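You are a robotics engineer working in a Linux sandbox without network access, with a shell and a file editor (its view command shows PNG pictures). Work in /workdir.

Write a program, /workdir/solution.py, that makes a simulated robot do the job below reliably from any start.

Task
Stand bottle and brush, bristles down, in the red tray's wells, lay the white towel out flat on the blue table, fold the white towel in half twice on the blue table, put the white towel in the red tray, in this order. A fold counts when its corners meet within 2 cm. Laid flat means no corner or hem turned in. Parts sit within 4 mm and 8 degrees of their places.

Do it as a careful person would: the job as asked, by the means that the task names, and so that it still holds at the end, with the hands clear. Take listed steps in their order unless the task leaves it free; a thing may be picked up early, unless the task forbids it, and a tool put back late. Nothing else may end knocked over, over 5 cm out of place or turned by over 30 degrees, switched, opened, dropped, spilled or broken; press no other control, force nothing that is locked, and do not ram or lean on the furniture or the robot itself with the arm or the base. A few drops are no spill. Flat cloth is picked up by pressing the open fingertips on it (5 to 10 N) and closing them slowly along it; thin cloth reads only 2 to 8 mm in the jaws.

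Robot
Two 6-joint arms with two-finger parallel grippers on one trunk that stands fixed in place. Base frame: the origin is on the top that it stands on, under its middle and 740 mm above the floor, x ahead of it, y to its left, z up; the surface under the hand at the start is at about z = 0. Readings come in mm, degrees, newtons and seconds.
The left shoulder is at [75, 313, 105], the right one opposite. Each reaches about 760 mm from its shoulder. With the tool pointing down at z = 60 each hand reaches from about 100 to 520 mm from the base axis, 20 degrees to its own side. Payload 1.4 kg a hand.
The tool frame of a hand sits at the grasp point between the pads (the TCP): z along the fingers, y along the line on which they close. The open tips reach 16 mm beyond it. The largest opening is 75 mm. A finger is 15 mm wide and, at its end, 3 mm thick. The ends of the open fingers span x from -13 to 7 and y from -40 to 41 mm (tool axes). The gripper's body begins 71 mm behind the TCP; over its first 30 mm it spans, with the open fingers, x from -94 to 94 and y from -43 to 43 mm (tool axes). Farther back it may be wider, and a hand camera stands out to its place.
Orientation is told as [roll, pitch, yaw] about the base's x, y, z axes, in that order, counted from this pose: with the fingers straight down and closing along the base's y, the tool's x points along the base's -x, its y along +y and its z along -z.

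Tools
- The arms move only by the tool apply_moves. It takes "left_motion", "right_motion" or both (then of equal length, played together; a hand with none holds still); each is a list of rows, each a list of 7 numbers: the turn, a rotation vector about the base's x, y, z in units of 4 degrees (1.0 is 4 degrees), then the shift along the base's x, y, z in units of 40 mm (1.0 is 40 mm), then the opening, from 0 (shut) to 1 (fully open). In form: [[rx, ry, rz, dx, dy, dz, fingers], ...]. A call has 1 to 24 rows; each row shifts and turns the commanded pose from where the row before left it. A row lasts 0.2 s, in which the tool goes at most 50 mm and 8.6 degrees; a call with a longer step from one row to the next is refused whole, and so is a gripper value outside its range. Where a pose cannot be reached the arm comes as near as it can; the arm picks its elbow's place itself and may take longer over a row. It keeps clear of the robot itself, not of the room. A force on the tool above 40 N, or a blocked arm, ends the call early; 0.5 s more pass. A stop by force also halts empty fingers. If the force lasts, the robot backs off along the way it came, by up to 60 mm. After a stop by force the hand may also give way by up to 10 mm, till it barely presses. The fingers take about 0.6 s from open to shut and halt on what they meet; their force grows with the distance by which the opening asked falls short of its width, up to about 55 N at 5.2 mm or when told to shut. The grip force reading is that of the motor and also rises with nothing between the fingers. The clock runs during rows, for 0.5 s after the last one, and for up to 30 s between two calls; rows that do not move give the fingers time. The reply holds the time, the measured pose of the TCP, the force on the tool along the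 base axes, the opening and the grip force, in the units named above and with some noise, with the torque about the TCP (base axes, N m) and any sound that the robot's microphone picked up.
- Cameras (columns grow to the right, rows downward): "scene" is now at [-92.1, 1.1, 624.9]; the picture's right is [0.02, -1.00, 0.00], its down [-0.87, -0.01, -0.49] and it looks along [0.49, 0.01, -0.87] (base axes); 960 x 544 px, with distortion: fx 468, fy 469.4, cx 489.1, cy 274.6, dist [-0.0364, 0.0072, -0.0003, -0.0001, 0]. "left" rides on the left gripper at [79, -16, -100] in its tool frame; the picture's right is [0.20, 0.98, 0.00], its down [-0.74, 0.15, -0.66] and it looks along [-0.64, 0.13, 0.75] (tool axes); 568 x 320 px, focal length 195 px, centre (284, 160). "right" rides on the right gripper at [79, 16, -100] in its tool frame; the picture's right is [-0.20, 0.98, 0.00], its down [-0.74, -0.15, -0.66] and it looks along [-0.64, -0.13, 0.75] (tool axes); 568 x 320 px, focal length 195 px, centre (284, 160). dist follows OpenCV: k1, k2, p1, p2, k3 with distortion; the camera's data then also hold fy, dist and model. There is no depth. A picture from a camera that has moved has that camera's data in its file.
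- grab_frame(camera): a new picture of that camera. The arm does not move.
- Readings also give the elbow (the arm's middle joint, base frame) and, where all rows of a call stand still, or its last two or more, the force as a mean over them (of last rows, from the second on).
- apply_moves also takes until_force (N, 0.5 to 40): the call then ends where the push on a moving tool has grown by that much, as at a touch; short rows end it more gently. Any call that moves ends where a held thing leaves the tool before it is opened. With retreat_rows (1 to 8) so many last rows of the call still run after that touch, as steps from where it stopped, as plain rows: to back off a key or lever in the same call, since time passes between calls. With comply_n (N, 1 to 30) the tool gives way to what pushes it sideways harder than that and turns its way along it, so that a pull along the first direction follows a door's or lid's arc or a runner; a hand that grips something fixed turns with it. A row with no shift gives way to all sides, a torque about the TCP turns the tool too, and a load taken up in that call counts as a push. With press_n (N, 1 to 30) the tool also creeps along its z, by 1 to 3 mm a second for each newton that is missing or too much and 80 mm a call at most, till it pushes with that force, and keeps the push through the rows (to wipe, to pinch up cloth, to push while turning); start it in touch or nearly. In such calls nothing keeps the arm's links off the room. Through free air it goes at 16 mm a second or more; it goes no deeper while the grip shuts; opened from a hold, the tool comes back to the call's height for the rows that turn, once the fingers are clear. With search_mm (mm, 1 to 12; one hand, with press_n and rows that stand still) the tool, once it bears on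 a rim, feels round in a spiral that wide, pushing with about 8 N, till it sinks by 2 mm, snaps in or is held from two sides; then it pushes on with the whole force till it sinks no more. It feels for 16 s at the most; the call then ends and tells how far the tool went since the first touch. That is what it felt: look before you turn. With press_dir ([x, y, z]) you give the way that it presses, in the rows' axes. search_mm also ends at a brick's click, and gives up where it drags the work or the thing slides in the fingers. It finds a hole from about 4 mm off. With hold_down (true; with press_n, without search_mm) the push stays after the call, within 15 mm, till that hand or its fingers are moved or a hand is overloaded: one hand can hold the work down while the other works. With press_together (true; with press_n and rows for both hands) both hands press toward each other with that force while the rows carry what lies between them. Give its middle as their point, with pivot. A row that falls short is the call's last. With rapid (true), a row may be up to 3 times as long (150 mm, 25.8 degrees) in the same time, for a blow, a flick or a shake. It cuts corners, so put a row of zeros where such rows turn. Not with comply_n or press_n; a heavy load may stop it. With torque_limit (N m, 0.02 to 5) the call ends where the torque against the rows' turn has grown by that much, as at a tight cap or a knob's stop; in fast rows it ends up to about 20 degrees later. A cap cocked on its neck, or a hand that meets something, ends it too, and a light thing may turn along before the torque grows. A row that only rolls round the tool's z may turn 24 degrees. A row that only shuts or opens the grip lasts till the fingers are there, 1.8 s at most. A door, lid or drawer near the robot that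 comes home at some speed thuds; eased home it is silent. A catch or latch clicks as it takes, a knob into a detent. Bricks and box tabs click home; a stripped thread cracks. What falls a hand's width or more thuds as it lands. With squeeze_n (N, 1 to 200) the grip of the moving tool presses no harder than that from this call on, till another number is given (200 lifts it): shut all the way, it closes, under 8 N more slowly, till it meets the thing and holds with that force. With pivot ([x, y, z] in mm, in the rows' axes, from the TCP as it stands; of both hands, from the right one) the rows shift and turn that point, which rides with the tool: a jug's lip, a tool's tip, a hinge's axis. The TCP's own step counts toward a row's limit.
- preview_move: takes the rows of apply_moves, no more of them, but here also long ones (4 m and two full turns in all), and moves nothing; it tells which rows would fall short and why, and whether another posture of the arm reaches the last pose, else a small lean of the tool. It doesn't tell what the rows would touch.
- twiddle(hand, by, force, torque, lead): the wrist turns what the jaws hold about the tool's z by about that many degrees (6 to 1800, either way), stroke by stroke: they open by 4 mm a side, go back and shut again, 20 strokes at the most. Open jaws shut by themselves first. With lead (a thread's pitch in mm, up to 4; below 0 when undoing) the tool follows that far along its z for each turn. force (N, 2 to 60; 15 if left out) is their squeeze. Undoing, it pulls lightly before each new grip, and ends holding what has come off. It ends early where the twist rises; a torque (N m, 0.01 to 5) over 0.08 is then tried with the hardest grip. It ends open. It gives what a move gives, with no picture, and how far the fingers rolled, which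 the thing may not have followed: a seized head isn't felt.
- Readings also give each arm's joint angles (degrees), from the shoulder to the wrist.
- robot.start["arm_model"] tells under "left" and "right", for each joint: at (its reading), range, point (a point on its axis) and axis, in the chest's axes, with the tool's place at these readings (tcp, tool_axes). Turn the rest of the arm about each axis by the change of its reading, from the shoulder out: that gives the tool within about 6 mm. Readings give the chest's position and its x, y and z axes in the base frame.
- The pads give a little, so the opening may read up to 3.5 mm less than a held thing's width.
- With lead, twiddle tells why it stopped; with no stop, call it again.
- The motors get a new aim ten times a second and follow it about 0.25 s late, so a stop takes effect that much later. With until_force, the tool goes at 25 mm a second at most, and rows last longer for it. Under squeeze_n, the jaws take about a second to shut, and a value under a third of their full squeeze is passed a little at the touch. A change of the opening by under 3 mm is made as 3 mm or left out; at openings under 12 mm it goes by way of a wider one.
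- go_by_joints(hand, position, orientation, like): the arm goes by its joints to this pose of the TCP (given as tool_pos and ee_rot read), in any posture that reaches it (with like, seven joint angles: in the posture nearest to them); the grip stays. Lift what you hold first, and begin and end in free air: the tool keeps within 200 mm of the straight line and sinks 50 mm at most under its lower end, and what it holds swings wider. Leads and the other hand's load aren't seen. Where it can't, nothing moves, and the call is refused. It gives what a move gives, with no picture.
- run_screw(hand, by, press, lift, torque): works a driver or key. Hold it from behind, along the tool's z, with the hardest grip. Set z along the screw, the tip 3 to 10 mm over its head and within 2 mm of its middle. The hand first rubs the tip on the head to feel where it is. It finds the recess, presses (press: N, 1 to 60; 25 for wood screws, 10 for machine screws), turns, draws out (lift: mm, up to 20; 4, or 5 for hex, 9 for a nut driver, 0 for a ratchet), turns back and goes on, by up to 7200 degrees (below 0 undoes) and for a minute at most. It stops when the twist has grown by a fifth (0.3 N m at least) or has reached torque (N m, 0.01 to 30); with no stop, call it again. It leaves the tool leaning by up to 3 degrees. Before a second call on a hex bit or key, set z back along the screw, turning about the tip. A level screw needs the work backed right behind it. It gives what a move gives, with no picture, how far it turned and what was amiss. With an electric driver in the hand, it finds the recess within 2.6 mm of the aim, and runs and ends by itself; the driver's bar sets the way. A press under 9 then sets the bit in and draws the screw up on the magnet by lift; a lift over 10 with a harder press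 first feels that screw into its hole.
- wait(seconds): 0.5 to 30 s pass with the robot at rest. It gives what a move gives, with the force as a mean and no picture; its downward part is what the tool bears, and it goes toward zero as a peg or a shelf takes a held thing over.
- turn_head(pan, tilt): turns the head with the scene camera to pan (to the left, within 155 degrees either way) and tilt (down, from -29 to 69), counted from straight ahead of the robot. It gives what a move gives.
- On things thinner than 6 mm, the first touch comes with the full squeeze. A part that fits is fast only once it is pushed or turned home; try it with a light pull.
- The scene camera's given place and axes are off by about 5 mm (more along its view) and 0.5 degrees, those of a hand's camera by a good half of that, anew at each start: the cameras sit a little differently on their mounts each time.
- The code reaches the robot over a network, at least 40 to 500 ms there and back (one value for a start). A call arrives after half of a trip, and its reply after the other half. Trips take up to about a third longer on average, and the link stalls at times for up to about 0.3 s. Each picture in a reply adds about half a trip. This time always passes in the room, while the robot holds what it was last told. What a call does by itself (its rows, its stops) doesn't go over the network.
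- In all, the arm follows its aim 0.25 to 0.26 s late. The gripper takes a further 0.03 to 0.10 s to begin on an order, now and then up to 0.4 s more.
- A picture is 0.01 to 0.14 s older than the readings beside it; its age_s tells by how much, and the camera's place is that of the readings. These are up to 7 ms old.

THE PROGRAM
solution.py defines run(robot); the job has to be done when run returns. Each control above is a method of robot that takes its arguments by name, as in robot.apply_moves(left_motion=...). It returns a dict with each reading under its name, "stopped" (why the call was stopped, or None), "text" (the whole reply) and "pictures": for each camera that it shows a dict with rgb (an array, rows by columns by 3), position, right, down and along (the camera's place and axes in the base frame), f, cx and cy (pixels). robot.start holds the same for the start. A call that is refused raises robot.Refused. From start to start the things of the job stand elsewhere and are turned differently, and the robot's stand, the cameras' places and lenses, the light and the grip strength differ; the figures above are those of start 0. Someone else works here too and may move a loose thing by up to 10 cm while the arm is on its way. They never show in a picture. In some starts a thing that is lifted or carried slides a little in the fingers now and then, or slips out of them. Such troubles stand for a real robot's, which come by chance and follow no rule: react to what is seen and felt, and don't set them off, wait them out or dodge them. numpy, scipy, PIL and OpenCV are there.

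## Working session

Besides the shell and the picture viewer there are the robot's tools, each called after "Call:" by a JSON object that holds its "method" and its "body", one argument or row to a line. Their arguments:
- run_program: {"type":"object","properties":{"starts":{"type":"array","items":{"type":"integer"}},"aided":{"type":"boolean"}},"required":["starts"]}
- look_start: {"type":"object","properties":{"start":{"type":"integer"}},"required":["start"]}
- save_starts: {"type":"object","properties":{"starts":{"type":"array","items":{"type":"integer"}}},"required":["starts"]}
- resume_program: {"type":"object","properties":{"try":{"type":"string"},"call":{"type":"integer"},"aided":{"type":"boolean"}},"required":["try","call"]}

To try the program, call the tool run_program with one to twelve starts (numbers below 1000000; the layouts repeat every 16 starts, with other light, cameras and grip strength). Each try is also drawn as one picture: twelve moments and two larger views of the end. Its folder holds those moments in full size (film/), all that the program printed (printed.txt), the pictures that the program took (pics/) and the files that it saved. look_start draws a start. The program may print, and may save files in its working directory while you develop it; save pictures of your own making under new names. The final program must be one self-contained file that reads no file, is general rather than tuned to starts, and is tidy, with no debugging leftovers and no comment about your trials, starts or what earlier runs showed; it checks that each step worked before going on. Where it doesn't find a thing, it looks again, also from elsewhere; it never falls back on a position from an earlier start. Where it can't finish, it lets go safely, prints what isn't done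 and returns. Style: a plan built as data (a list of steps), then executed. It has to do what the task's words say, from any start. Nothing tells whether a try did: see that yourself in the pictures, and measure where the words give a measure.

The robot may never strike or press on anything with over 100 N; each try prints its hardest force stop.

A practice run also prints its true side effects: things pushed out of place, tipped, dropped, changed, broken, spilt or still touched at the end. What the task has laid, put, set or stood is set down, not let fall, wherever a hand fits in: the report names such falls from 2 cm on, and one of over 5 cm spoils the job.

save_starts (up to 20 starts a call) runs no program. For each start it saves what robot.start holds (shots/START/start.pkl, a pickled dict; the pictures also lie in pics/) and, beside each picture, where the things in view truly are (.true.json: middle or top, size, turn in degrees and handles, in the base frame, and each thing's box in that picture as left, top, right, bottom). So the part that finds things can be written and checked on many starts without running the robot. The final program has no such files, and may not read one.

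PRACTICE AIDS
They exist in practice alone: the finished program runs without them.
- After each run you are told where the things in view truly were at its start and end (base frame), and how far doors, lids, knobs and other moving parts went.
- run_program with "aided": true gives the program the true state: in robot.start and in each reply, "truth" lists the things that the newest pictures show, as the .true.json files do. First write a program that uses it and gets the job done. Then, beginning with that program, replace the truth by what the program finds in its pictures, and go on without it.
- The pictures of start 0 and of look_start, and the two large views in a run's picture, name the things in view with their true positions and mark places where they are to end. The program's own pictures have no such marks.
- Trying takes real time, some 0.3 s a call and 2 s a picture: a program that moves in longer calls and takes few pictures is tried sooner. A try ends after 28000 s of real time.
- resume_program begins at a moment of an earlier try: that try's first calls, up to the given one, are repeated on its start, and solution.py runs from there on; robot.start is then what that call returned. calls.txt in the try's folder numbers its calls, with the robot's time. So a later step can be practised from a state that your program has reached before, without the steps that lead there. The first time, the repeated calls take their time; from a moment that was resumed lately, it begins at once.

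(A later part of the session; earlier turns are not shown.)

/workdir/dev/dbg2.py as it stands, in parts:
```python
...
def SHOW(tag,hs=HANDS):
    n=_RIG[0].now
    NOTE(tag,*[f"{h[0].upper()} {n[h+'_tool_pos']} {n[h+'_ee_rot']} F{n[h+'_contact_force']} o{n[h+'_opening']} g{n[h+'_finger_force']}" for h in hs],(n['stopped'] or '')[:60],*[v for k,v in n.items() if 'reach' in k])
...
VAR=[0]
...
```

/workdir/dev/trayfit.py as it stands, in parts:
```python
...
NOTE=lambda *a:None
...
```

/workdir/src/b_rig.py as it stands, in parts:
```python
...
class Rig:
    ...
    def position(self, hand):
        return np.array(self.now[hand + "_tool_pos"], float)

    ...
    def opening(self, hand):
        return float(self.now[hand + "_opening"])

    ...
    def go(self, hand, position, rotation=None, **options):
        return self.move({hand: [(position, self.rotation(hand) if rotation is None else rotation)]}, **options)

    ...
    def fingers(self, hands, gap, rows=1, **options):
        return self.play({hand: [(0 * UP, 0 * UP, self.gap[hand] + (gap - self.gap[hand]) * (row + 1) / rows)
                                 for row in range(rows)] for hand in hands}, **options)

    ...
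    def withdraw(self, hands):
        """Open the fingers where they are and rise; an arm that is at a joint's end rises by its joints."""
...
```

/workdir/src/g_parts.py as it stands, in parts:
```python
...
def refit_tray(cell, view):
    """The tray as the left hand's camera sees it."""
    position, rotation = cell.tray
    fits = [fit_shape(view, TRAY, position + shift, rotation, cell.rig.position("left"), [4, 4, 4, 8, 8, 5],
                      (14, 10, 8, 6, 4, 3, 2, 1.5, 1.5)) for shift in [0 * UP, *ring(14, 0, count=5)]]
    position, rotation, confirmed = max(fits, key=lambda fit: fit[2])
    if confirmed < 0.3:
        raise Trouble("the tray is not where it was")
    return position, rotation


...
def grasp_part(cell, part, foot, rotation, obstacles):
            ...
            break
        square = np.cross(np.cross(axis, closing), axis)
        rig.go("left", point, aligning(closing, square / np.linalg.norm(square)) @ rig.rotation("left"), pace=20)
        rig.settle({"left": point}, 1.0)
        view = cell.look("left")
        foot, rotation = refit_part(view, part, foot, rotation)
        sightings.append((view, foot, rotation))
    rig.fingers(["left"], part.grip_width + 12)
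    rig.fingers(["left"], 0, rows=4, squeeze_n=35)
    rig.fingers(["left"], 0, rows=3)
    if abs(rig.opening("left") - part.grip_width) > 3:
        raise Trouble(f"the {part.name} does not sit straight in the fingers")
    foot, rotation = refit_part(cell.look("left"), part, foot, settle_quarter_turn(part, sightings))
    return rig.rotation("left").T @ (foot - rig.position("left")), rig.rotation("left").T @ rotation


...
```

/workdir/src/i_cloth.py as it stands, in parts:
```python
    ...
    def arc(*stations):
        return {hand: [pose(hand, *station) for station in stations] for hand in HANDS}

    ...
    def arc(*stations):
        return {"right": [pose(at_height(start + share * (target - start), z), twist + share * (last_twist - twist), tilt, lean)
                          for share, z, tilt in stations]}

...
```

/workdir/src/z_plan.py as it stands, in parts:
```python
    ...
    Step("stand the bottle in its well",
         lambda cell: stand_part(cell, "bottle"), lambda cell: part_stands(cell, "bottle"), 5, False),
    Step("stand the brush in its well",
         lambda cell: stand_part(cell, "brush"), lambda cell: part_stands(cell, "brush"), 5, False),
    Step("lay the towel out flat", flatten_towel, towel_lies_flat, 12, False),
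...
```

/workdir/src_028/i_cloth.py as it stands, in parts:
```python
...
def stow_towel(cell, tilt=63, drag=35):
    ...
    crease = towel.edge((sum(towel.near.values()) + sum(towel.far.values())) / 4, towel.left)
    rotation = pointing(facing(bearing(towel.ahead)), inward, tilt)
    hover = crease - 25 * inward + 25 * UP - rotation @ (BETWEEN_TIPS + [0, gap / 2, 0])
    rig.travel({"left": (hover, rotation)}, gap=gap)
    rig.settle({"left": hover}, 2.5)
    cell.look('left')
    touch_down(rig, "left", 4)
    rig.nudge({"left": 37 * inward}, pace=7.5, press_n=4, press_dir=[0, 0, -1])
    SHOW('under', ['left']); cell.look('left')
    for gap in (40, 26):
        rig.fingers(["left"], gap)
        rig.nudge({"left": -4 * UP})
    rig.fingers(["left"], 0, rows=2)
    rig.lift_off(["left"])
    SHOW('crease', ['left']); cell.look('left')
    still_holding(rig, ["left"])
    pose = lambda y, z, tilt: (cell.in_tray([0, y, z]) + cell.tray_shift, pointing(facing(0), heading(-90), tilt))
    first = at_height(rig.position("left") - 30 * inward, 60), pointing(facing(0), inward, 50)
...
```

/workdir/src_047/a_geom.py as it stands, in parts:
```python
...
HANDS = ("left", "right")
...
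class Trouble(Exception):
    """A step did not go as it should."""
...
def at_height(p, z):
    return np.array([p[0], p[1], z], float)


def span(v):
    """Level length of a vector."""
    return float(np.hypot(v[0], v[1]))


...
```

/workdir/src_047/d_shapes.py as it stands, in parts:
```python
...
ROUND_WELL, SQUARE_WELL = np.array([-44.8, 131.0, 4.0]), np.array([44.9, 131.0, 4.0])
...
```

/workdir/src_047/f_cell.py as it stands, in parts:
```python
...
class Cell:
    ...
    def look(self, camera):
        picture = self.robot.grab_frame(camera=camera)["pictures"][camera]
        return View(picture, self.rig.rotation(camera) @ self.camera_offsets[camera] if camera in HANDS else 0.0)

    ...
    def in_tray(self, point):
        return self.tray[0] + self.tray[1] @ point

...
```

```bash
cd /workdir && cat src/i_cloth.py
```

```text
# ---------------------------------------------------------------- handling the towel

# The opening to begin with, the inner fingertip's depth from the hem, the fingers' tilt toward the cloth, the push,
# and how well the hand's picture has to agree with the towel's outline.
Pinch = namedtuple("Pinch", "gap depth tilt force agreement")
FINE_PINCH, FIRM_PINCH = Pinch(32, 17, 17, 4, 0.72), Pinch(34, 18, 12, 5, 0.72)
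MIDDLING_PINCH, DEEP_PINCH = Pinch(42, 27, 9, 5, 0.68), Pinch(50, 34, 10, 7, 0.5)
INWARD = {"left": -1, "right": 1}


def lowest_tip(rotation, gap):
    """How far the lower fingertip lies under the tool's point."""
    return abs(rotation[2, 1]) * gap / 2 - rotation[2] @ BETWEEN_TIPS


def tool_pose(hand, tips, rotation):
    """The pose that has the fingertips at a point, with the rotation or as near to it as the arm allows."""
    rotation = within_reach(hand, tips - rotation @ BETWEEN_TIPS + 8 * UP, rotation)
    return tips - rotation @ BETWEEN_TIPS, rotation


def touch_down(rig, hand, force):
    rig.nudge({hand: UP * (lowest_tip(rig.rotation(hand), rig.gap[hand]) + 5 - rig.position(hand)[2])},
              pace=6, until_force=12)
    rig.press([hand], force)
    if rig.position(hand)[2] - lowest_tip(rig.rotation(hand), rig.gap[hand]) > 26:
        raise Trouble("the fingers have not come down to the table")


def still_holding(rig, hands):
    if any(rig.opening(hand) < 0.7 for hand in hands):
        raise Trouble("the towel is not in the fingers")


def pinch(cell, hand, towel, spot, aside, inward, yaw, style, hover=30.0, trust=(40, 40), error=0.0):
    """Pinch up the hem at aside from a spot of the outline; gives what seen_by_hand made of that spot.

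    The spot is moved by the error already known, then by the hand's own sighting: by trust at most, along the hem
    and across it.
    """
    rig, spot = cell.rig, spot + error
    place = at_height(spot + aside + inward * style.depth / 2, hover + 25)
    outward = level(place - ARM_FOOT[hand])

    def pose(spot, twist):
        rotation = leaned(hand, place + 12 * outward, pointing(facing(yaw + twist), inward, style.tilt),
                          outward - min(outward @ inward, 0) * inward)
        if rotation is None:
            raise Trouble("the towel is out of reach")
        inner_tip = rotation @ (BETWEEN_TIPS + [0, np.sign(rotation[:, 1] @ inward) * style.gap / 2, 0])
        return at_height(spot + aside + inward * style.depth - turn(-UP * twist) @ inner_tip,
                         hover + lowest_tip(rotation, style.gap)), rotation

    rig.travel({hand: pose(spot, 0)}, gap=style.gap)
    rig.settle({hand: pose(spot, 0)[0]}, 4.0)
    if all(rig.gap.values()):
        still_there(cell, towel)
    seen, twist = seen_by_hand(cell, hand, towel.moved(error), spot, style.agreement)
    spot = spot + sum(way * np.clip((seen - spot) @ way, -most, most) for way, most in zip((left_of(inward), inward), trust))
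    rig.go(hand, *pose(spot, twist), pace=20)
    rig.settle({hand: pose(spot, twist)[0]}, 1.5)
    touch_down(rig, hand, style.force)
    SHOW('pressed', [hand])
    count, still = int(style.gap / 8), (0 * UP, 0 * UP)
    closing = [(0 * UP, inward * 0.45 * style.gap / count, style.gap * (1 - row / count)) for row in range(1, count + 1)]
    rig.play({hand: [(*still, style.gap)] * 2 + closing + [(*still, 0)] * 3},
             press_n=style.force, press_dir=[0, 0, -1], squeeze_n=200)
    rig.fingers([hand], 0)
    rig.lift_off([hand])
    SHOW('pinched', [hand])
    still_holding(rig, [hand])
    return spot, twist


def carry(rig, paths, pace):
    if not rig.move(paths, pace=pace):
        raise Trouble("a hand was stopped while it carried the towel")
    still_holding(rig, paths)


def slide(cell, towel, spots, ways):
    """Press on the cloth at a spot for each hand and slide it along the table."""
    rig, hovers = cell.rig, {}
    for hand, yaw in zip(HANDS, (-120, -45)):
        farther = max(spots[hand], spots[hand] + ways[hand], key=lambda spot: span(spot - ARM_FOOT[hand]))
        hovers[hand] = tool_pose(hand, spots[hand] + 40 * UP, tool_pose(hand, farther + 40 * UP, facing(yaw))[1])
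    rig.travel(hovers, gap=16)
    rig.settle({hand: hovers[hand][0] for hand in HANDS}, 4.0)
    still_there(cell, towel)
    for hand in HANDS:
        rig.nudge({hand: UP * (12 - rig.fingertips(hand)[2])}, pace=6, until_force=12)
    rig.press(HANDS, 5)
    SHOW('slide')
    rig.nudge(ways, pace=12, press_n=5, press_dir=[0, 0, -1])
    SHOW('slid'); NOTE('ways', *ways.values())
    rig.lift_off(HANDS)
    rig.shift(HANDS, 40 * UP, pace=20)


def towel_lane(cell, margin=23):
    """The y of the towel's left and right end where it lies between the tray and the blue table's right edge."""
    right = cell.table[0, 1] + margin
    return {"left": right + TOWEL_LENGTH, "right": right}


def nearest_hem(y, spare=0.0):
    """The least x at which the right hand can still work at a hem, with so much room to spare."""
    return max(172.0 + spare, ARM_FOOT["right"][0] + np.sqrt(max((150 + spare) ** 2 - (y - ARM_FOOT["right"][1]) ** 2, 0)))


# ---------------------------------------------------------------- laying it flat

def take_long_edge(cell, towel):
    """Pull the towel's left edge straight by its far corner, then take its near corner too."""
    rig = cell.rig
    corner, _, back = towel.corner(heading(45))
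    pinch(cell, "right", towel, corner, 40 * back, left_of(back), bearing(-back), DEEP_PINCH, hover=40, trust=(10, 10))
    start = rig.position("right")
    pulled = np.array([615.0, min(start[1], -110.0), 60.0])
    trailing = towel.corner(heading(140))[0]
    trailing = pulled + min(span(trailing - pulled), 385) * level(trailing - pulled)
    edge = -np.degrees(np.arcsin(np.clip((trailing[1] + 220) / 350, 0.5, 0.75)))
    swung = at_height(trailing + 350 * heading(edge), 70)
    carry(rig, {"right": [(start + 25 * UP, rig.rotation("right")), (pulled, facing(0)), (swung, facing(-30))]}, 15)

    for _ in range(5):
        towel = survey_towel(cell, ["left"])
        corner, _, short_edge = towel.corner(heading(edge + 140))
        crowding = corner[1] + 45 - cell.in_tray([0, -165, 0])[1]
        if crowding > 0:
            carry(rig, {"right": [(rig.position("right") + heading(-62) * (1.6 * crowding + 15), facing(-30))]}, 15)
            continue
        try:
            pinch(cell, "left", towel, corner, 14 * left_of(short_edge), short_edge, bearing(short_edge) + 90, DEEP_PINCH)
            return
        except Trouble:
            rig.withdraw(["left"])
    raise Trouble("the towel's second corner could not be taken")


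def take_near_corners(cell, towel, ahead, styles):
    """Pinch both near corners with the first style that holds; gives where each hand saw its corner, and its twist."""
    sightings = {}
    for hand, aside in zip(HANDS, (-13, 17)):
        for style in styles:
            try:
                sightings[hand] = pinch(cell, hand, towel, towel.near[hand], aside * left_of(ahead), ahead,
                                        bearing(ahead) - 90, style)
                break
            except Trouble:
                if cell.rig.gap[hand] or style is styles[-1]:
                    raise
                cell.rig.withdraw([hand])
    return sightings


def lay_towel(cell, margins, lag):
    """Hang the towel up by the held edge and lay it down away from the robot, the left hand behind by lag.

    The loose hem is first dragged a little way, which pulls it out where it has landed tucked under.
    """
    rig, lane = cell.rig, towel_lane(cell)
    rows = {hand: lane[hand] + INWARD[hand] * margins[hand] for hand in HANDS}
    nearest = next(x for x in range(185, 300, 5)
                   if leaned("right", np.array([x, rows["right"], 325]), facing(-90)) is not None)
    hung = {"left": np.array([nearest - lag, rows["left"], 325]), "right": np.array([nearest, rows["right"], 325])}

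    held = {hand: rig.position(hand) for hand in HANDS}
    yaws = {hand: yaw_of(rig.rotation(hand)) for hand in HANDS}
    first, last = (points["right"] - points["left"] for points in (held, hung))
    centre, goal = held["left"] + first / 2, np.array([340, hung["left"][1] + last[1] / 2, 325])
    paths = {hand: [] for hand in HANDS}
    for share in np.arange(1, 9) / 8:
        half = heading(bearing(first) * (1 - share) + bearing(last) * share) \
            * (span(first) * (1 - share) + span(last) * share) / 2
        point = centre + (goal - centre) * [share, share, share ** 0.6]
        for hand in HANDS:
            paths[hand].append((point + INWARD[hand] * half, facing(yaws[hand] * (1 - share) - 90 * share)))
    carry(rig, paths, 25)

    cell.look('scene')
    stations = (60, 330), (0, 325), (5, 288), (45, 271), (103, 256), (148, 216), (203, 153), (256, 88), (296, 48), (328, 35)
    carry(rig, {hand: [(at_height(hung[hand] + [x, 0, 0], z), facing(-90)) for x, z in stations] for hand in HANDS}, 19)
    SHOW('laid')
    rig.fingers(HANDS, 45, rows=2)
    rig.shift(HANDS, [22, 0, 5], 70 * UP, pace=14)


def smooth_towel(cell, towel):
    """Draw the towel square and taut by two corners."""
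    lane, nearest = towel_lane(cell), min(corner[0] for corner in towel.near.values())
    least = nearest_hem(lane["right"], 16)
    if nearest > least + 8:
        corners, outward, x = towel.near, -towel.ahead, max(min(nearest - 35, 220), least)
    else:
        corners, outward = towel.far, towel.ahead
        x = min(max(max(corner[0] for corner in towel.far.values()) + 20, least + TOWEL_WIDTH + 10), 535)
    slide(cell, towel, {hand: corners[hand] - 30 * outward + 32 * INWARD[hand] * towel.left for hand in HANDS},
          {hand: np.array([x, lane[hand] - 4 * INWARD[hand], 0]) - corners[hand] for hand in HANDS})


def flatten_towel(cell):
    """Spread a crumpled towel; smooth one that is laid out, or turn it over where smoothing is not enough."""
    towel = survey_towel(cell)
    spread, before, cell.towel_was = towel.area / TOWEL_LENGTH / TOWEL_WIDTH, cell.towel_was, None
    if spread < 0.78 or towel.lengths().min() < 0.8 * TOWEL_LENGTH:
        take_long_edge(cell, towel)
        lay_towel(cell, {"left": 18, "right": 36}, 55 if cell.rig.opening("left") > 3.9 else 12)
        cell.towel_was = "laid"
    elif before == "smoothed" and not towel.is_flat() or before == "laid" and spread < 0.93:
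        take_near_corners(cell, towel, towel.ahead, (MIDDLING_PINCH, DEEP_PINCH))
        lay_towel(cell, {"left": 12, "right": 12}, 5)
        cell.towel_was = "laid"
    else:
        smooth_towel(cell, towel)
        cell.towel_was = "smoothed"


def towel_lies_flat(cell):
    """Flat, all on the blue table, and with room for a hand at both near corners."""
    towel = survey_towel(cell)
    NOTE('flat', towel.lengths(), towel.depths(), towel.is_flat(), round(towel.area / TOWEL_LENGTH / TOWEL_WIDTH, 3))
    return towel.is_flat() and over_table(towel.outline, cell.table, 3).all() and abs(bearing(towel.ahead)) < 5 \
        and towel.near["left"][1] < cell.in_tray([0, -165, 0])[1] - 18 \
        and towel.near["right"][0] > nearest_hem(towel.near["right"][1], 6)


# ---------------------------------------------------------------- folding and stowing it

def fold_away(cell):
    """First fold: both hands lay the near corners on the far ones.

    They stop short by the lip that unrolls from the fingers. The upper layer is laid a little to the right,
    for it comes out longer on the inside of the second fold.
    """
    rig, towel = cell.rig, survey_towel(cell)
    ahead = level(sum(towel.far.values()) - sum(towel.near.values()))
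    inward = {hand: INWARD[hand] * left_of(ahead) for hand in HANDS}
    offsets = {"left": 27 * inward["left"] - 13 * ahead, "right": 11 * inward["right"] - 10.5 * ahead}
    room = min(towel.near["right"][0] - nearest_hem(towel.near["right"][1]), towel.near["left"][0] - 160)
    pull = -ahead * np.clip(room, 8, 85)
    starts, far, twists = {}, {}, {}
    for hand, (near, twists[hand]) in take_near_corners(cell, towel, ahead, (FINE_PINCH, FIRM_PINCH, MIDDLING_PINCH)).items():
        starts[hand] = near + (offsets[hand] @ inward[hand]) * inward[hand] + pull
        far[hand] = towel.far[hand] + near - towel.near[hand] + pull
        NOTE('held', hand, rig.fingertips(hand) - near)
    cell.look('scene')

    def pose(hand, share, z):
        tips = at_height(starts[hand] + share * (far[hand] + offsets[hand] - starts[hand]), z)
        position, rotation = tool_pose(hand, tips, facing(bearing(ahead) - 90 + twists[hand]))
        return position + UP * share * sag(rotation), rotation

    def arc(*stations):
        return {hand: [pose(hand, *station) for station in stations] for hand in HANDS}

    def sight():
        """Follow the far corners; gives by how much the fingertips miss their marks."""
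        far.update({hand: corner_seen(cell, hand, far[hand], ahead, inward[hand]) for hand in HANDS})
        return max(abs((far[hand] + offsets[hand] - rig.fingertips(hand)) @ ahead) for hand in HANDS)

    def close_in(share, z, within):
        carry(rig, arc((share, z)), 10)
        rig.settle({hand: pose(hand, share, z)[0] for hand in HANDS}, within)

    carry(rig, arc((0.0, 16)), 8)
    SHOW('pulled'); cell.look('scene')
    carry(rig, arc((0.08, 45), (0.28, 88), (0.5, 103), (0.7, 84), (0.8, 58), (0.86, 44)), 16)
    sight()
    close_in(0.965, 30, 2.0)
    sight()
    close_in(1.0, 20, 1.5)
    if sight() > 1.5:
        NOTE('chase')
        carry(rig, arc((1.0, 34)), 10)
        close_in(1.0, 20, 1.2)
    SHOW('over'); NOTE('tips', rig.fingertips('left'), rig.fingertips('right')); cell.look('left'); cell.look('right'); cell.look('scene')
    rig.play({hand: [(0 * UP, 4 * ahead, gap) for gap in (14, 28)] for hand in HANDS})
    rig.shift(HANDS, 14 * ahead + 6 * UP, 70 * UP, pace=12)


def folded_to(cell, length, depth):
    towel = survey_towel(cell)
    NOTE('size', towel.lengths(), towel.depths())
    return towel.measures(length, depth)


def draw_strip(cell):
    """Slide the folded strip in line with the tray, with room for a hand between them."""
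    towel, lane = survey_towel(cell), towel_lane(cell, 18)
    length, back = towel.lengths().mean(), towel.depths().mean() / 2 - 38
    ends = {hand: (towel.near[hand] + towel.far[hand]) / 2 for hand in HANDS}
    goals = {hand: np.array([cell.tray[0][0] - 3, lane["right"] + length * (hand == "left"), 0]) for hand in HANDS}
    along = level(ends["left"] - ends["right"])
    spots = {hand: ends[hand] + 60 * INWARD[hand] * along + back * left_of(along) for hand in HANDS}
    slide(cell, towel, spots, {hand: goals[hand] + [-back, 60 * INWARD[hand], 0] - spots[hand] for hand in HANDS})


def strip_in_line(cell):
    towel = survey_towel(cell)
    ends = {hand: (towel.near[hand] + towel.far[hand]) / 2 for hand in HANDS}
    NOTE('in line', *ends.values())
    return towel.measures(TOWEL_LENGTH, TOWEL_WIDTH / 2) and all(abs(end[0] - cell.tray[0][0]) < 24 for end in ends.values()) \
        and ends["left"][1] < cell.in_tray([0, -165, 0])[1] - 36 and over_table(towel.outline, cell.table, 0).all()


def fold_across(cell):
    """Second fold: the right hand lays the strip's left end on its right end, crease on crease."""
    rig, towel = cell.rig, survey_towel(cell)
    across = level(towel.far["right"] + towel.near["right"] - towel.far["left"] - towel.near["left"])
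    ahead, grip = left_of(across), 80
    marks, middles = {}, {}
    for hand, outward in (("left", -across), ("right", across)):
        crease = towel.edge(towel.near[hand] + 40 * ahead - 35 * outward, -ahead)
        marks[hand], middles[hand] = (towel.edge(crease + depth * ahead, outward) for depth in (20, grip))

    def pose(tips, twist, tilt, lean=0.0):
        return tool_pose("right", tips, pointing(pointing(facing(bearing(ahead) + twist), ahead, lean), -across, tilt))

    def sight(end, tilt):
        rig.travel({"right": pose(marks[end] + 10 * ahead + 36 * UP, 0, tilt)}, gap=12)
        seen, twist = seen_by_hand(cell, "right", towel, marks[end])
        return seen - marks[end], twist

    def reach(tips, twist):
        rig.go("right", *pose(tips, twist, 40), pace=10)
        rig.settle({"right": pose(tips, twist, 40)[0]}, 1.2)

    error, last_twist = sight("right", 40)
    target, last_twist = middles["right"] + error - 4 * ahead - 14 * across + 26 * UP, last_twist - 7
    reach(target, last_twist)
    beyond = end_beyond_fingers(cell, across)
    NOTE('dry', beyond, rig.fingertips('right') - target)
    target = target + across * ((rig.fingertips("right") - target) @ across + beyond - 14)
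    error = sight("left", -MIDDLING_PINCH.tilt)[0]
    source, twist = pinch(cell, "right", towel, middles["left"], 0 * UP, across, bearing(ahead), MIDDLING_PINCH,
                          hover=34, trust=(0, 20), error=error)
    start, lean = rig.fingertips("right"), max(np.degrees(np.arcsin(rig.rotation("right")[:, 2] @ ahead)) - 3, 0)
    target = target + 0.6 * lean * ahead
    NOTE('held', start - source); cell.look('scene'); lo = VAR[0] // 2 % 2; NOTE('grip', lo)

    def arc(*stations):
        return {"right": [pose(at_height(start + share * (target - start), z), twist + share * (last_twist - twist), tilt, lean)
                          for share, z, tilt in stations]}

    carry(rig, arc((0.08, 64 - 4 * lo, -8), (0.28, 134 - 14 * lo, 0), (0.5, 166 - 21 * lo, 15), (0.7, 146 - 18 * lo, 30), (0.86, 102 - 12 * lo, 40), (0.94, 58 - 4 * lo, 40)), 16)
    SHOW('short', ['right']); cell.look('scene'); cell.look('right')
    carry(rig, arc((1.0, 26, 40)), 10)
    rig.settle({"right": arc((1.0, 26, 40))["right"][0][0]}, 1.2)
    with suppress(Trouble): NOTE('beyond', end_beyond_fingers(cell, across))
    SHOW('over', ['right']); NOTE('tips', rig.fingertips('right'), target); cell.look('right'); cell.look('scene')
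    rig.fingers(["right"], 22, rows=2)
    rig.shift(["right"], 25 * across + 15 * UP, 10 * across + 55 * UP, pace=12)


def scoop_crease(cell, towel, crease):
    """Slide the left hand's lower finger under the packet's crease and close on all its layers."""
    rig, inward, gap = cell.rig, -towel.left, 54
    rotation = pointing(facing(bearing(towel.ahead)), inward, 63)
    hover = crease - 25 * inward + 25 * UP - rotation @ (BETWEEN_TIPS + [0, gap / 2, 0])
    rig.travel({"left": (hover, rotation)}, gap=gap)
    rig.settle({"left": hover}, 2.5)
    still_there(cell, towel)
    touch_down(rig, "left", 4)
    rig.lift_off(["left"], 2)
    rig.nudge({"left": 22 * inward}, pace=7.5)
    rig.press(["left"], 2, rows=4)
    rig.nudge({"left": 15 * inward + 2 * UP}, pace=5)
    SHOW('under', ['left'])
    rig.play({"left": [(0 * UP, -1.2 * UP * (20 < opening < 46), opening) for opening in (*range(gap - 4, 20, -4), 14, 7, 0, 0)]})


def nip_crease(cell, crease):
    """Take the packet's crease from above, as is needed where it lies by or in the tray."""
    rig = cell.rig
    if cell.from_tray(crease)[1] > 70:
        raise Trouble("no hand fits between the towel and the wells")
    rig.travel({"left": tool_pose("left", crease + cell.tray_shift + [0, -10, 80], facing(0))}, gap=44)
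    rig.nudge({"left": -55 * UP}, pace=6, until_force=12)
    rig.press(["left"], 5, rows=10)
    rig.fingers(["left"], 0, rows=7, press_n=5, press_dir=[0, 0, -1])
    rig.fingers(["left"], 0, rows=2)


def stow_towel(cell):
    """Take the packet by its crease and draw it over the rim into the tray, until its open end is inside too."""
    rig, towel = cell.rig, survey_towel(cell)
    crease = towel.edge((sum(towel.near.values()) + sum(towel.far.values())) / 4, towel.left)
    if cell.from_tray(crease)[1] < -320:
        scoop_crease(cell, towel, crease)
    else:
        nip_crease(cell, crease)
    rig.lift_off(["left"])
    SHOW('crease', ['left'])
    still_holding(rig, ["left"])

    def poses(*stations):
        return [(cell.in_tray([0, y, z]) + cell.tray_shift, pointing(facing(0), heading(-90), tilt))
                for y, z, tilt in stations if y > min(cell.from_tray(crease)[1], 10)]

    lifted = rig.position("left") + [0, 25, 28], pointing(rig.rotation("left"), heading(90), 13)
    carry(rig, {"left": [lifted] + poses((-250, 85, 35), (-180, 125, 30), (-80, 135, 30))}, 14)
    carry(rig, {"left": poses((-20, 108, 30), (20, 75, 15), (42, 46, 0))}, 14)
    more = np.clip(-136 - packet_end(cell), 0, 40)
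    NOTE('more', more)
    carry(rig, {"left": poses((42 + more, 46, -0.6 * more))}, 10)
    SHOW('stowed', ['left']); cell.look('scene')
    rig.fingers(["left"], 36)
    rig.shift(["left"], [0, -10 - more, 90], pace=15)


def towel_in_tray(cell):
    outline = cell.from_tray(survey_towel(cell).outline)
    NOTE('in tray', outline.min(0), outline.max(0))
    return bool(np.all((outline[:, :2] > [-110, -163]) & (outline[:, :2] < [130, 112])))
```

```bash
cd /workdir && ls runs | sed 's/_start.*//' | sort -u | tail -20 | tr '\n' ' '; echo; for f in runs/0{3,4}*_start*/notes.txt; do n=$(awk '/STEP flatten/{exit} /left the tool/{c++} END{print c+0}' $f); [ "$n" != 0 ] && echo $f $n; done; echo; awk '/STEP flatten/{exit} {print}' runs/048_start126/notes.txt | cut -c1-230 | head -40
```

```text
027 028 029 030 031 032 035 036 037 038 039 040 041 042 043 044 045 046 047 048 
runs/032_start34/notes.txt 2
runs/036_start63/notes.txt 2
runs/037_start55/notes.txt 4
runs/041_start57/notes.txt 1
runs/044_start82/notes.txt 2
runs/044_start86/notes.txt 2
runs/047_start96/notes.txt 2
runs/048_start118/notes.txt 8
runs/048_start121/notes.txt 2
runs/048_start123/notes.txt 4
runs/048_start126/notes.txt 2

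   0.0 STEP <lambda>
   4.8 look 000 scene  [414.0, 442.0, 62.0] yaw -119.0 tilt 0
  11.0 look 001 left  [414.0, 442.0, 62.0] yaw -119.0 tilt 0
  17.9 look 002 left  [414.0, 442.0, 62.0] yaw -119.0 tilt 0
  23.9 look 003 left  [414.0, 442.0, 62.0] yaw -119.0 tilt 0
  29.9 look 004 left  [414.0, 442.0, 62.0] yaw -119.0 tilt 0
  35.1 look 005 left  [413.0, 443.0, 62.0] yaw -118.0 tilt 0
  35.1 quarter [2.06]
  39.4 CUT L [218.0, 388.5, 111.9] [-5.5, -20.6, 66.0] F[2.5, 1.3, 2.7] o2.6 g0.0 stopped in row 12 (left hand): the held thing left the tool;
  39.4 trouble L [218.0, 388.5, 111.9] [-5.5, -20.6, 66.0] F[2.5, 1.3, 2.7] o2.6 g0.0 R [26.9, -757.1, 192.2] [-0.3, -24.9, -93.8] F[-0.2, 0.2, 0.1] o75.1 g0.0 stopped in row 12 (left hand): the held thing left the tool;
  57.7 look 006 scene  [79.0, 437.0, 19.0] yaw 35.0 tilt 90
  57.7 in well bottle [-0.7 -0.2 -0.3] 0.16
  57.7 STEP <lambda>
  57.7 look 007 scene  [79.0, 437.0, 19.0] yaw 35.0 tilt 90
  57.7 look 008 scene  [79.0, 437.0, 19.0] yaw 35.0 tilt 90
  57.7 look 009 scene  [79.0, 437.0, 19.0] yaw 35.0 tilt 90
  57.7 look 010 scene  [79.0, 437.0, 19.0] yaw 35.0 tilt 90
  57.7 trouble L [53.1, 647.3, 193.8] [-1.2, -12.8, 93.0] F[0.8, -4.7, -4.9] o33.6 g0.0 R [27.3, -758.6, 254.8] [-1.0, -36.7, -93.3] F[0.4, 1.1, -2.4] o49.9 g0.0 
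  73.3 look 011 scene  [79.0, 438.0, 19.0] yaw 35.0 tilt 90
  73.3 in well bottle [-0.  0.  0.] 0.0
  73.3 STEP <lambda>
  73.3 look 012 scene  [79.0, 438.0, 19.0] yaw 35.0 tilt 90
  73.3 look 013 scene  [79.0, 438.0, 19.0] yaw 35.0 tilt 90
  73.3 look 014 scene  [79.0, 438.0, 19.0] yaw 35.0 tilt 90
  73.3 look 015 scene  [79.0, 438.0, 19.0] yaw 35.0 tilt 90
  73.3 trouble L [50.9, 649.9, 253.7] [-0.6, -25.3, 91.6] F[0.3, -0.1, -4.5] o33.6 g0.0 R [27.3, -759.4, 324.3] [-1.6, -50.4, -92.6] F[0.6, 0.2, -2.1] o49.9 g0.1 
  90.1 look 016 scene  [79.0, 438.0, 19.0] yaw 35.0 tilt 90
  90.1 in well bottle [ 0. -0.  0.] 0.0
  90.1 STEP <lambda>
  90.1 look 017 scene  [79.0, 438.0, 19.0] yaw 35.0 tilt 90
  90.1 look 018 scene  [79.0, 438.0, 19.0] yaw 35.0 tilt 90
  90.1 look 019 scene  [79.0, 438.0, 19.0] yaw 35.0 tilt 90
  90.1 look 020 scene  [79.0, 438.0, 19.0] yaw 35.0 tilt 90
  90.1 trouble L [50.3, 654.3, 321.8] [-0.4, -38.3, 91.4] F[-0.3, 0.1, -4.0] o33.9 g0.0 R [26.8, -760.0, 390.3] [-1.9, -63.9, -92.3] F[0.5, 3.2, -5.5] o49.9 g0.0 
 107.3 look 021 scene  [79.0, 438.0, 19.0] yaw 35.0 tilt 90
 107.3 in well bottle [-0.  0.  0.] 0.0
 107.3 STEP <lambda>
 107.3 look 022 scene  [79.0, 438.0, 19.0] yaw 35.0 tilt 90
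 107.3 look 023 scene  [79.0, 438.0, 19.0] yaw 35.0 tilt 90
 107.3 look 024 scene  [79.0, 438.0, 19.0] yaw 35.0 tilt 90
```

```bash
cd /workdir && awk '/STEP flatten/{exit} {print}' runs/048_start121/notes.txt | cut -c1-200 | head -60;  echo; awk '/STEP flatten/{exit} {print}' runs/048_start118/notes.txt | grep -v ' look ' | cut -c1-220 | head -60
```

```text
   0.0 STEP <lambda>
   4.7 look 000 scene  [423.0, 122.0, 62.0] yaw -107.0 tilt 0
  12.2 look 001 left  [423.0, 122.0, 62.0] yaw -107.0 tilt 0
  17.8 look 002 left  [423.0, 122.0, 62.0] yaw -107.0 tilt 0
  20.8 look 003 left  [423.0, 122.0, 62.0] yaw -107.0 tilt 0
  25.1 look 004 left  [423.0, 122.0, 62.0] yaw -107.0 tilt 0
  25.1 quarter [1.95]
  29.2 look 005 left  [223.0, 330.0, 108.0] yaw -126.0 tilt 5
  29.2 seat bottle 0 False 47.2 [ -4.8  -3.7 -13.6] [-3.   3.8  0. ] 0.0
  32.4 look 006 left  [219.0, 327.0, 94.0] yaw -126.0 tilt 4
  32.4 seat bottle 1 False 33.6 [-0.6 -0.2 -0. ] [-2.8  3.4  0. ] 0.0
  39.8 sunk [  0.  -24.1 -27.  -27. ]
  39.8 tray shift [-2.2 -3.2  0. ]
  48.0 look 007 scene  [221.0, 331.0, 66.0] yaw -126.0 tilt 0
  48.0 in well bottle [-0.2  1.2  0.2] 0.6
  48.0 STEP <lambda>
  48.0 look 008 scene  [537.0, 190.0, 53.0] yaw 138.0 tilt 0
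  54.4 look 009 left  [537.0, 190.0, 53.0] yaw 138.0 tilt 0
  60.0 look 010 left  [537.0, 190.0, 53.0] yaw 138.0 tilt 0
  64.7 look 011 left  [537.0, 190.0, 53.0] yaw 138.0 tilt 0
  69.5 look 012 left  [537.0, 190.0, 53.0] yaw 138.0 tilt 0
  73.3 look 013 left  [537.0, 190.0, 53.0] yaw 138.0 tilt 0
  77.6 look 014 left  [538.0, 191.0, 53.0] yaw 138.0 tilt 1
  77.6 quarter [3.11, 2.32]
  82.4 CUT L [312.3, 331.4, 124.5] [1.5, -21.1, -59.0] F[2.4, -0.1, 0.9] o0.0 g24.6 stopped in row 14 (left hand): the held thing left the tool;
  82.4 trouble L [312.3, 331.4, 124.5] [1.5, -21.1, -59.0] F[2.4, -0.1, 0.9] o0.0 g24.6 R [30.0, -754.7, 191.7] [0.0, -24.7, -93.9] F[-0.3, 0.7, 0.8] o75.1 g0.0 stopped in row 14 (left hand): the held
  95.1 look 015 scene  [283.0, 333.0, 53.0] yaw 88.0 tilt 49
  95.1 in well brush [-1.9 -2.3 -1.1] 0.28
  95.1 STEP <lambda>
  95.1 look 016 scene  [283.0, 333.0, 53.0] yaw 88.0 tilt 49
  95.1 look 017 scene  [283.0, 333.0, 53.0] yaw 88.0 tilt 49
  95.1 look 018 scene  [283.0, 333.0, 53.0] yaw 88.0 tilt 49
  95.1 look 019 scene  [283.0, 333.0, 53.0] yaw 88.0 tilt 49
  95.1 trouble L [49.8, 645.7, 194.7] [0.2, -13.0, 90.9] F[0.3, -1.6, -1.8] o50.0 g0.0 R [30.1, -755.2, 258.1] [0.1, -37.0, -93.8] F[0.6, -3.6, 3.1] o50.0 g0.1 
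 108.5 look 020 scene  [283.0, 333.0, 53.0] yaw 88.0 tilt 49
 108.5 in well brush [-1.8 -2.5 -1.1] 0.28
 108.5 STEP <lambda>
 108.5 look 021 scene  [283.0, 333.0, 53.0] yaw 88.0 tilt 49
 108.5 look 022 scene  [283.0, 333.0, 53.0] yaw 88.0 tilt 49
 108.5 look 023 scene  [283.0, 333.0, 53.0] yaw 88.0 tilt 49
 108.5 look 024 scene  [283.0, 333.0, 53.0] yaw 88.0 tilt 49
 108.5 trouble L [48.3, 648.7, 256.9] [0.6, -25.8, 91.4] F[0.2, 0.6, -2.4] o50.0 g0.0 R [31.0, -755.7, 324.7] [0.3, -50.2, -93.8] F[0.1, 0.1, -1.8] o50.0 g0.1 
 123.1 look 025 scene  [283.0, 333.0, 53.0] yaw 88.0 tilt 49
 123.1 in well brush [-1.6 -1.1 -0.7] 0.25
 123.1 STEP <lambda>
 123.1 look 026 scene  [283.0, 333.0, 53.0] yaw 88.0 tilt 49
 123.1 look 027 scene  [283.0, 333.0, 53.0] yaw 88.0 tilt 49
 123.1 look 028 scene  [283.0, 333.0, 53.0] yaw 88.0 tilt 49
 123.1 look 029 scene  [283.0, 333.0, 53.0] yaw 88.0 tilt 49
 123.1 trouble L [48.1, 653.0, 330.0] [0.7, -39.5, 91.4] F[0.4, 1.3, 1.0] o50.0 g0.0 R [31.1, -756.9, 393.8] [-0.1, -64.5, -93.6] F[-0.4, 3.9, -5.7] o50.0 g0.0 
 137.9 look 030 scene  [283.0, 333.0, 53.0] yaw 88.0 tilt 49
 137.9 in well brush [2.5 1.8 1.2] 0.31
 137.9 STEP <lambda>
 137.9 look 031 scene  [283.0, 333.0, 53.0] yaw 88.0 tilt 49
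 137.9 look 032 scene  [283.0, 333.0, 53.0] yaw 88.0 tilt 49
 137.9 look 033 scene  [283.0, 333.0, 53.0] yaw 88.0 tilt 49
 137.9 look 034 scene  [283.0, 333.0, 53.0] yaw 88.0 tilt 49
 137.9 trouble L [48.1, 650.3, 400.3] [1.0, -55.3, 91.2] F[1.0, 2.0, 0.0] o50.0 g0.1 R [30.6, -756.9, 467.5] [0.4, -79.9, -94.0] F[0.6, -0.2, 0.3] o50.0 g0.1 
 152.6 look 035 scene  [283.0, 333.0, 53.0] yaw 88.0 tilt 49
 152.6 in well brush [0.9 1.  0.5] 0.2

   0.0 STEP <lambda>
  18.2 quarter [1.36]
  20.8 CUT L [405.1, 179.9, 107.2] [2.7, -19.7, -27.1] F[0.5, 1.2, -0.6] o0.4 g0.1 stopped in row 5 (left hand): the held thing left the tool; 
  20.8 trouble L [405.1, 179.9, 107.2] [2.7, -19.7, -27.1] F[0.5, 1.2, -0.6] o0.4 g0.1 R [30.1, -757.9, 192.3] [-0.2, -24.9, -93.6] F[-0.3, 1.6, -0.5] o75.1 g0.1 stopped in row 5 (left hand): the held thing left the tool
  31.1 in well bottle [0.4 0.1 0.1] 0.09
  31.1 STEP <lambda>
  44.0 quarter [1.37]
  47.8 CUT L [214.2, 322.9, 107.8] [3.3, -20.2, -48.2] F[-0.3, 0.3, -0.4] o12.9 g0.0 stopped in row 14 (left hand): the held thing left the tool;
  47.8 trouble L [214.2, 322.9, 107.8] [3.3, -20.2, -48.2] F[-0.3, 0.3, -0.4] o12.9 g0.0 R [29.7, -758.6, 254.9] [-0.5, -36.7, -93.4] F[-0.4, -1.4, 0.9] o50.0 g0.0 stopped in row 14 (left hand): the held thing left the t
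  63.3 in well bottle [ 0.8 -0.   0.2] 0.1
  63.3 STEP <lambda>
  82.2 quarter [1.83]
  85.0 CUT L [259.1, 286.5, 123.2] [3.4, -10.4, -23.5] F[0.3, -0.1, 0.0] o0.0 g5.3 stopped in row 6 (left hand): the held thing left the tool; 
  85.0 trouble L [259.1, 286.5, 123.2] [3.4, -10.4, -23.5] F[0.3, -0.1, 0.0] o0.0 g5.3 R [30.0, -758.7, 318.7] [-0.9, -49.4, -92.9] F[1.1, -0.1, 0.2] o50.0 g0.1 stopped in row 6 (left hand): the held thing left the tool;
  95.4 in well bottle [ 0.8 -0.1  0.2] 0.1
  95.4 STEP <lambda>
 111.6 quarter [1.82]
 113.4 CUT L [273.7, 278.9, 122.1] [3.2, -9.5, -13.4] F[0.9, -1.4, 0.0] o21.1 g31.2 stopped in row 4 (left hand): the held thing left the tool; 
 113.4 trouble L [273.7, 278.9, 122.1] [3.2, -9.5, -13.4] F[0.9, -1.4, 0.0] o21.1 g31.2 R [29.6, -760.3, 380.8] [-1.8, -61.8, -92.0] F[0.1, -1.0, -1.0] o50.0 g0.3 stopped in row 4 (left hand): the held thing left the too
 114.9 CUT L [273.4, 278.7, 120.6] [3.2, -10.7, -13.4] F[-1.9, -1.0, 0.2] o21.1 g32.0 stopped in row 3 (left hand): the force on the tool changed 
 124.9 in well bottle [ 0.8 -0.2  0.1] 0.1
 124.9 STEP <lambda>
 147.8 quarter [2.47]
 150.9 seat bottle 0 False 41.5 [ 9.6 11.  -7.9] [1.7 1.5 0. ] 0.0
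 154.4 seat bottle 1 False 33.3 [0.4 0.6 0.3] [1.9 1.9 0. ] 0.0
 162.2 sunk [  0.  -22.2 -27.8 -27.8]
 162.2 tray shift [11.2 12.5  0. ]
 170.1 in well bottle [ 1.2 -0.2  0.1] 0.59
 170.1 STEP <lambda>
 185.2 quarter [1.39, 1.11]
 188.5 seat brush 0 False 41.3 [ 11.4  16.2 -13.5] [ 1.6 -1.   0. ] -1.9
 192.1 seat brush 1 False 28.0 [ 1.  -1.6 -0.2] [ 1.  -1.6  0. ] -2.7
 199.9 sunk [  0.  -21.9 -24.4 -24.5]
 199.9 tray shift [16.2 14.5  0. ]
 206.1 in well brush [1.4 1.1 0.2] 0.53
```

```bash
cd /workdir && cp -r src src_048 && cat dev/stow.py && cat dev/trayfit.py && python3 - <<'E'
import re
def sub(f,a,b,n=1):
    s=open(f).read(); assert s.count(a)>=1,(f,a); open(f,'w').write(s.replace(a,b) if n==0 else s.replace(a,b,n))
sub('src/z_plan.py','''    for hand in HANDS:
        if rig.gap[hand] == 0 and rig.opening(hand) > 0.7:
            rig.go(hand, at_height(rig.position(hand), 40), pace=10, until_force=12)
    rig.withdraw(HANDS)
''','''    for hand in HANDS:
        if rig.gap[hand] == 0:
            rig.fingers([hand], 0, rows=2)
            if rig.opening(hand) > 0.7:
                rig.go(hand, at_height(rig.position(hand), 58 if rig.opening(hand) > 12 else 40), pace=10, until_force=12)
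    rig.withdraw([hand for hand in HANDS if rig.gap[hand] == 0 or rig.position(hand)[2] < 170])
''')
sub('src/z_plan.py','"bottle"), 5, False','"bottle"), 8, False')
sub('src/z_plan.py','"brush"), 5, False','"brush"), 8, False')
sub('src/g_parts.py','''    position, rotation, confirmed = max(fits, key=lambda fit: fit[2])
    if confirmed < 0.3:
        raise Trouble("the tray is not where it was")
''','''    wells = (ROUND_WELL + SQUARE_WELL) / 2
    strays = [span(fit[0] + fit[1] @ wells - cell.in_tray(wells)) for fit in fits]
    (position, rotation, confirmed), stray = max(zip(fits, strays), key=lambda pair: pair[0][2] - pair[1] / 200)
    NOTE('tray fit', round(confirmed, 2), round(stray, 1))
    if confirmed < 0.3 or stray > 40:
        raise Trouble("the tray is not where it was")
''')
sub('src/g_parts.py','squeeze_n=35','squeeze_n=200')
sub('src/i_cloth.py','error - 4 * ahead - 14 * across','error - 6.5 * ahead - 9 * across')
sub('src/i_cloth.py','+ beyond - 14)','+ beyond - 9)')
sub('src/i_cloth.py',"; lo = VAR[0] // 2 % 2; NOTE('grip', lo)","")
sub('src/i_cloth.py','arc((0.08, 64 - 4 * lo, -8), (0.28, 134 - 14 * lo, 0), (0.5, 166 - 21 * lo, 15), (0.7, 146 - 18 * lo, 30), (0.86, 102 - 12 * lo, 40), (0.94, 58 - 4 * lo, 40))','arc((0.08, 62, -8), (0.28, 127, 0), (0.5, 156, 15), (0.7, 137, 30), (0.86, 96, 40), (0.94, 56, 40))')
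sub('src/i_cloth.py',"    SHOW('under', ['left'])\n","    SHOW('under', ['left']); cell.look('left')\n")
sub('src/i_cloth.py',"    SHOW('crease', ['left'])\n","    SHOW('crease', ['left']); cell.look('scene'); cell.look('left')\n")
sub('src/i_cloth.py',"""(-80, 135, 30))}, 14)
""","""(-80, 135, 30))}, 14)
    SHOW('raised', ['left']); cell.look('scene')
""")
E
bash dev/mk.sh p4
```

```text
exec(open('/workdir/dev/f2.py').read().split('for run in')[0])
for run in sys.argv[1:]:
  for d in sorted(glob.glob(f'/workdir/runs/{run}_start*'),key=lambda d:int(d.split('start')[1])):
    for n,ls in load(d):
        if n=='stow_towel' and any(' stowed ' in l for l in ls):
            L=[c[0] for c in looks(ls)]; a=L[0]
            o=[1,0,3,2] if a[1][2]<a[0][2] else [0,1,2,3]
            rel=lambda c:(c[o[1:]]-c[o[0]])[:,:2]
            more=[l.split()[-1] for l in ls if ' more ' in l]
            st=vecs([l for l in ls if ' stowed ' in l][0])
            print(d.split('start')[1].rjust(3),'T' if o[0]==0 else ' ',opens(ls,'crease'),opens(ls,'stowed'),'more',more[0][:4],'start',*map(I,rel(a)),*[f"| {' '.join(map(I,rel(c)-rel(a)))} z{I(c[o,2])}" for c in L[2:]],'| y',I(L[-1][o[0]][1]-L[-2][o[0]][1]),'S',round(spread(L[-1])))
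exec(open('dev/off.py').read())
NOTE=lambda *a:None
d='/workdir/runs/'+sys.argv[1]; LG=logged(d); ims=[]
sc=[k for k in LG if 'scene' in k and k<sys.argv[2]][-1]
tray=find_tray(View(LG[sc][0])); print('scene tray',tray[0],bearing(tray[1][:,0]),tru(LG[sc][2],'tray')['centre'] if 'centre' in tru(LG[sc][2],'tray') else tru(LG[sc][2],'tray'))
for tag in sys.argv[2:]:
    p,n,t=LG[tag+'_left']; v=View(p); pos,rot=hand(n)
    fits=[fit_shape(v,TRAY,tray[0]+s,tray[1],pos,[4,4,4,8,8,5],(14,10,8,6,4,3,2,1.5,1.5)) for s in [0*UP,*ring(14,0,count=5),*ring(28,0,count=8)]]
    for f in fits: print(tag,f[0]+f[1]@SQUARE_WELL-tray[0]-tray[1]@SQUARE_WELL,turn_between(tray[1],f[1]),round(f[2],2))
    b=max(fits,key=lambda f:f[2])
    ims+= [overlay(v,[(TRAY,*tray)],k=1),overlay(v,[(TRAY,*b[:2])],k=1)]
save(ims,2)
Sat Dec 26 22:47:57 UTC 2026
```

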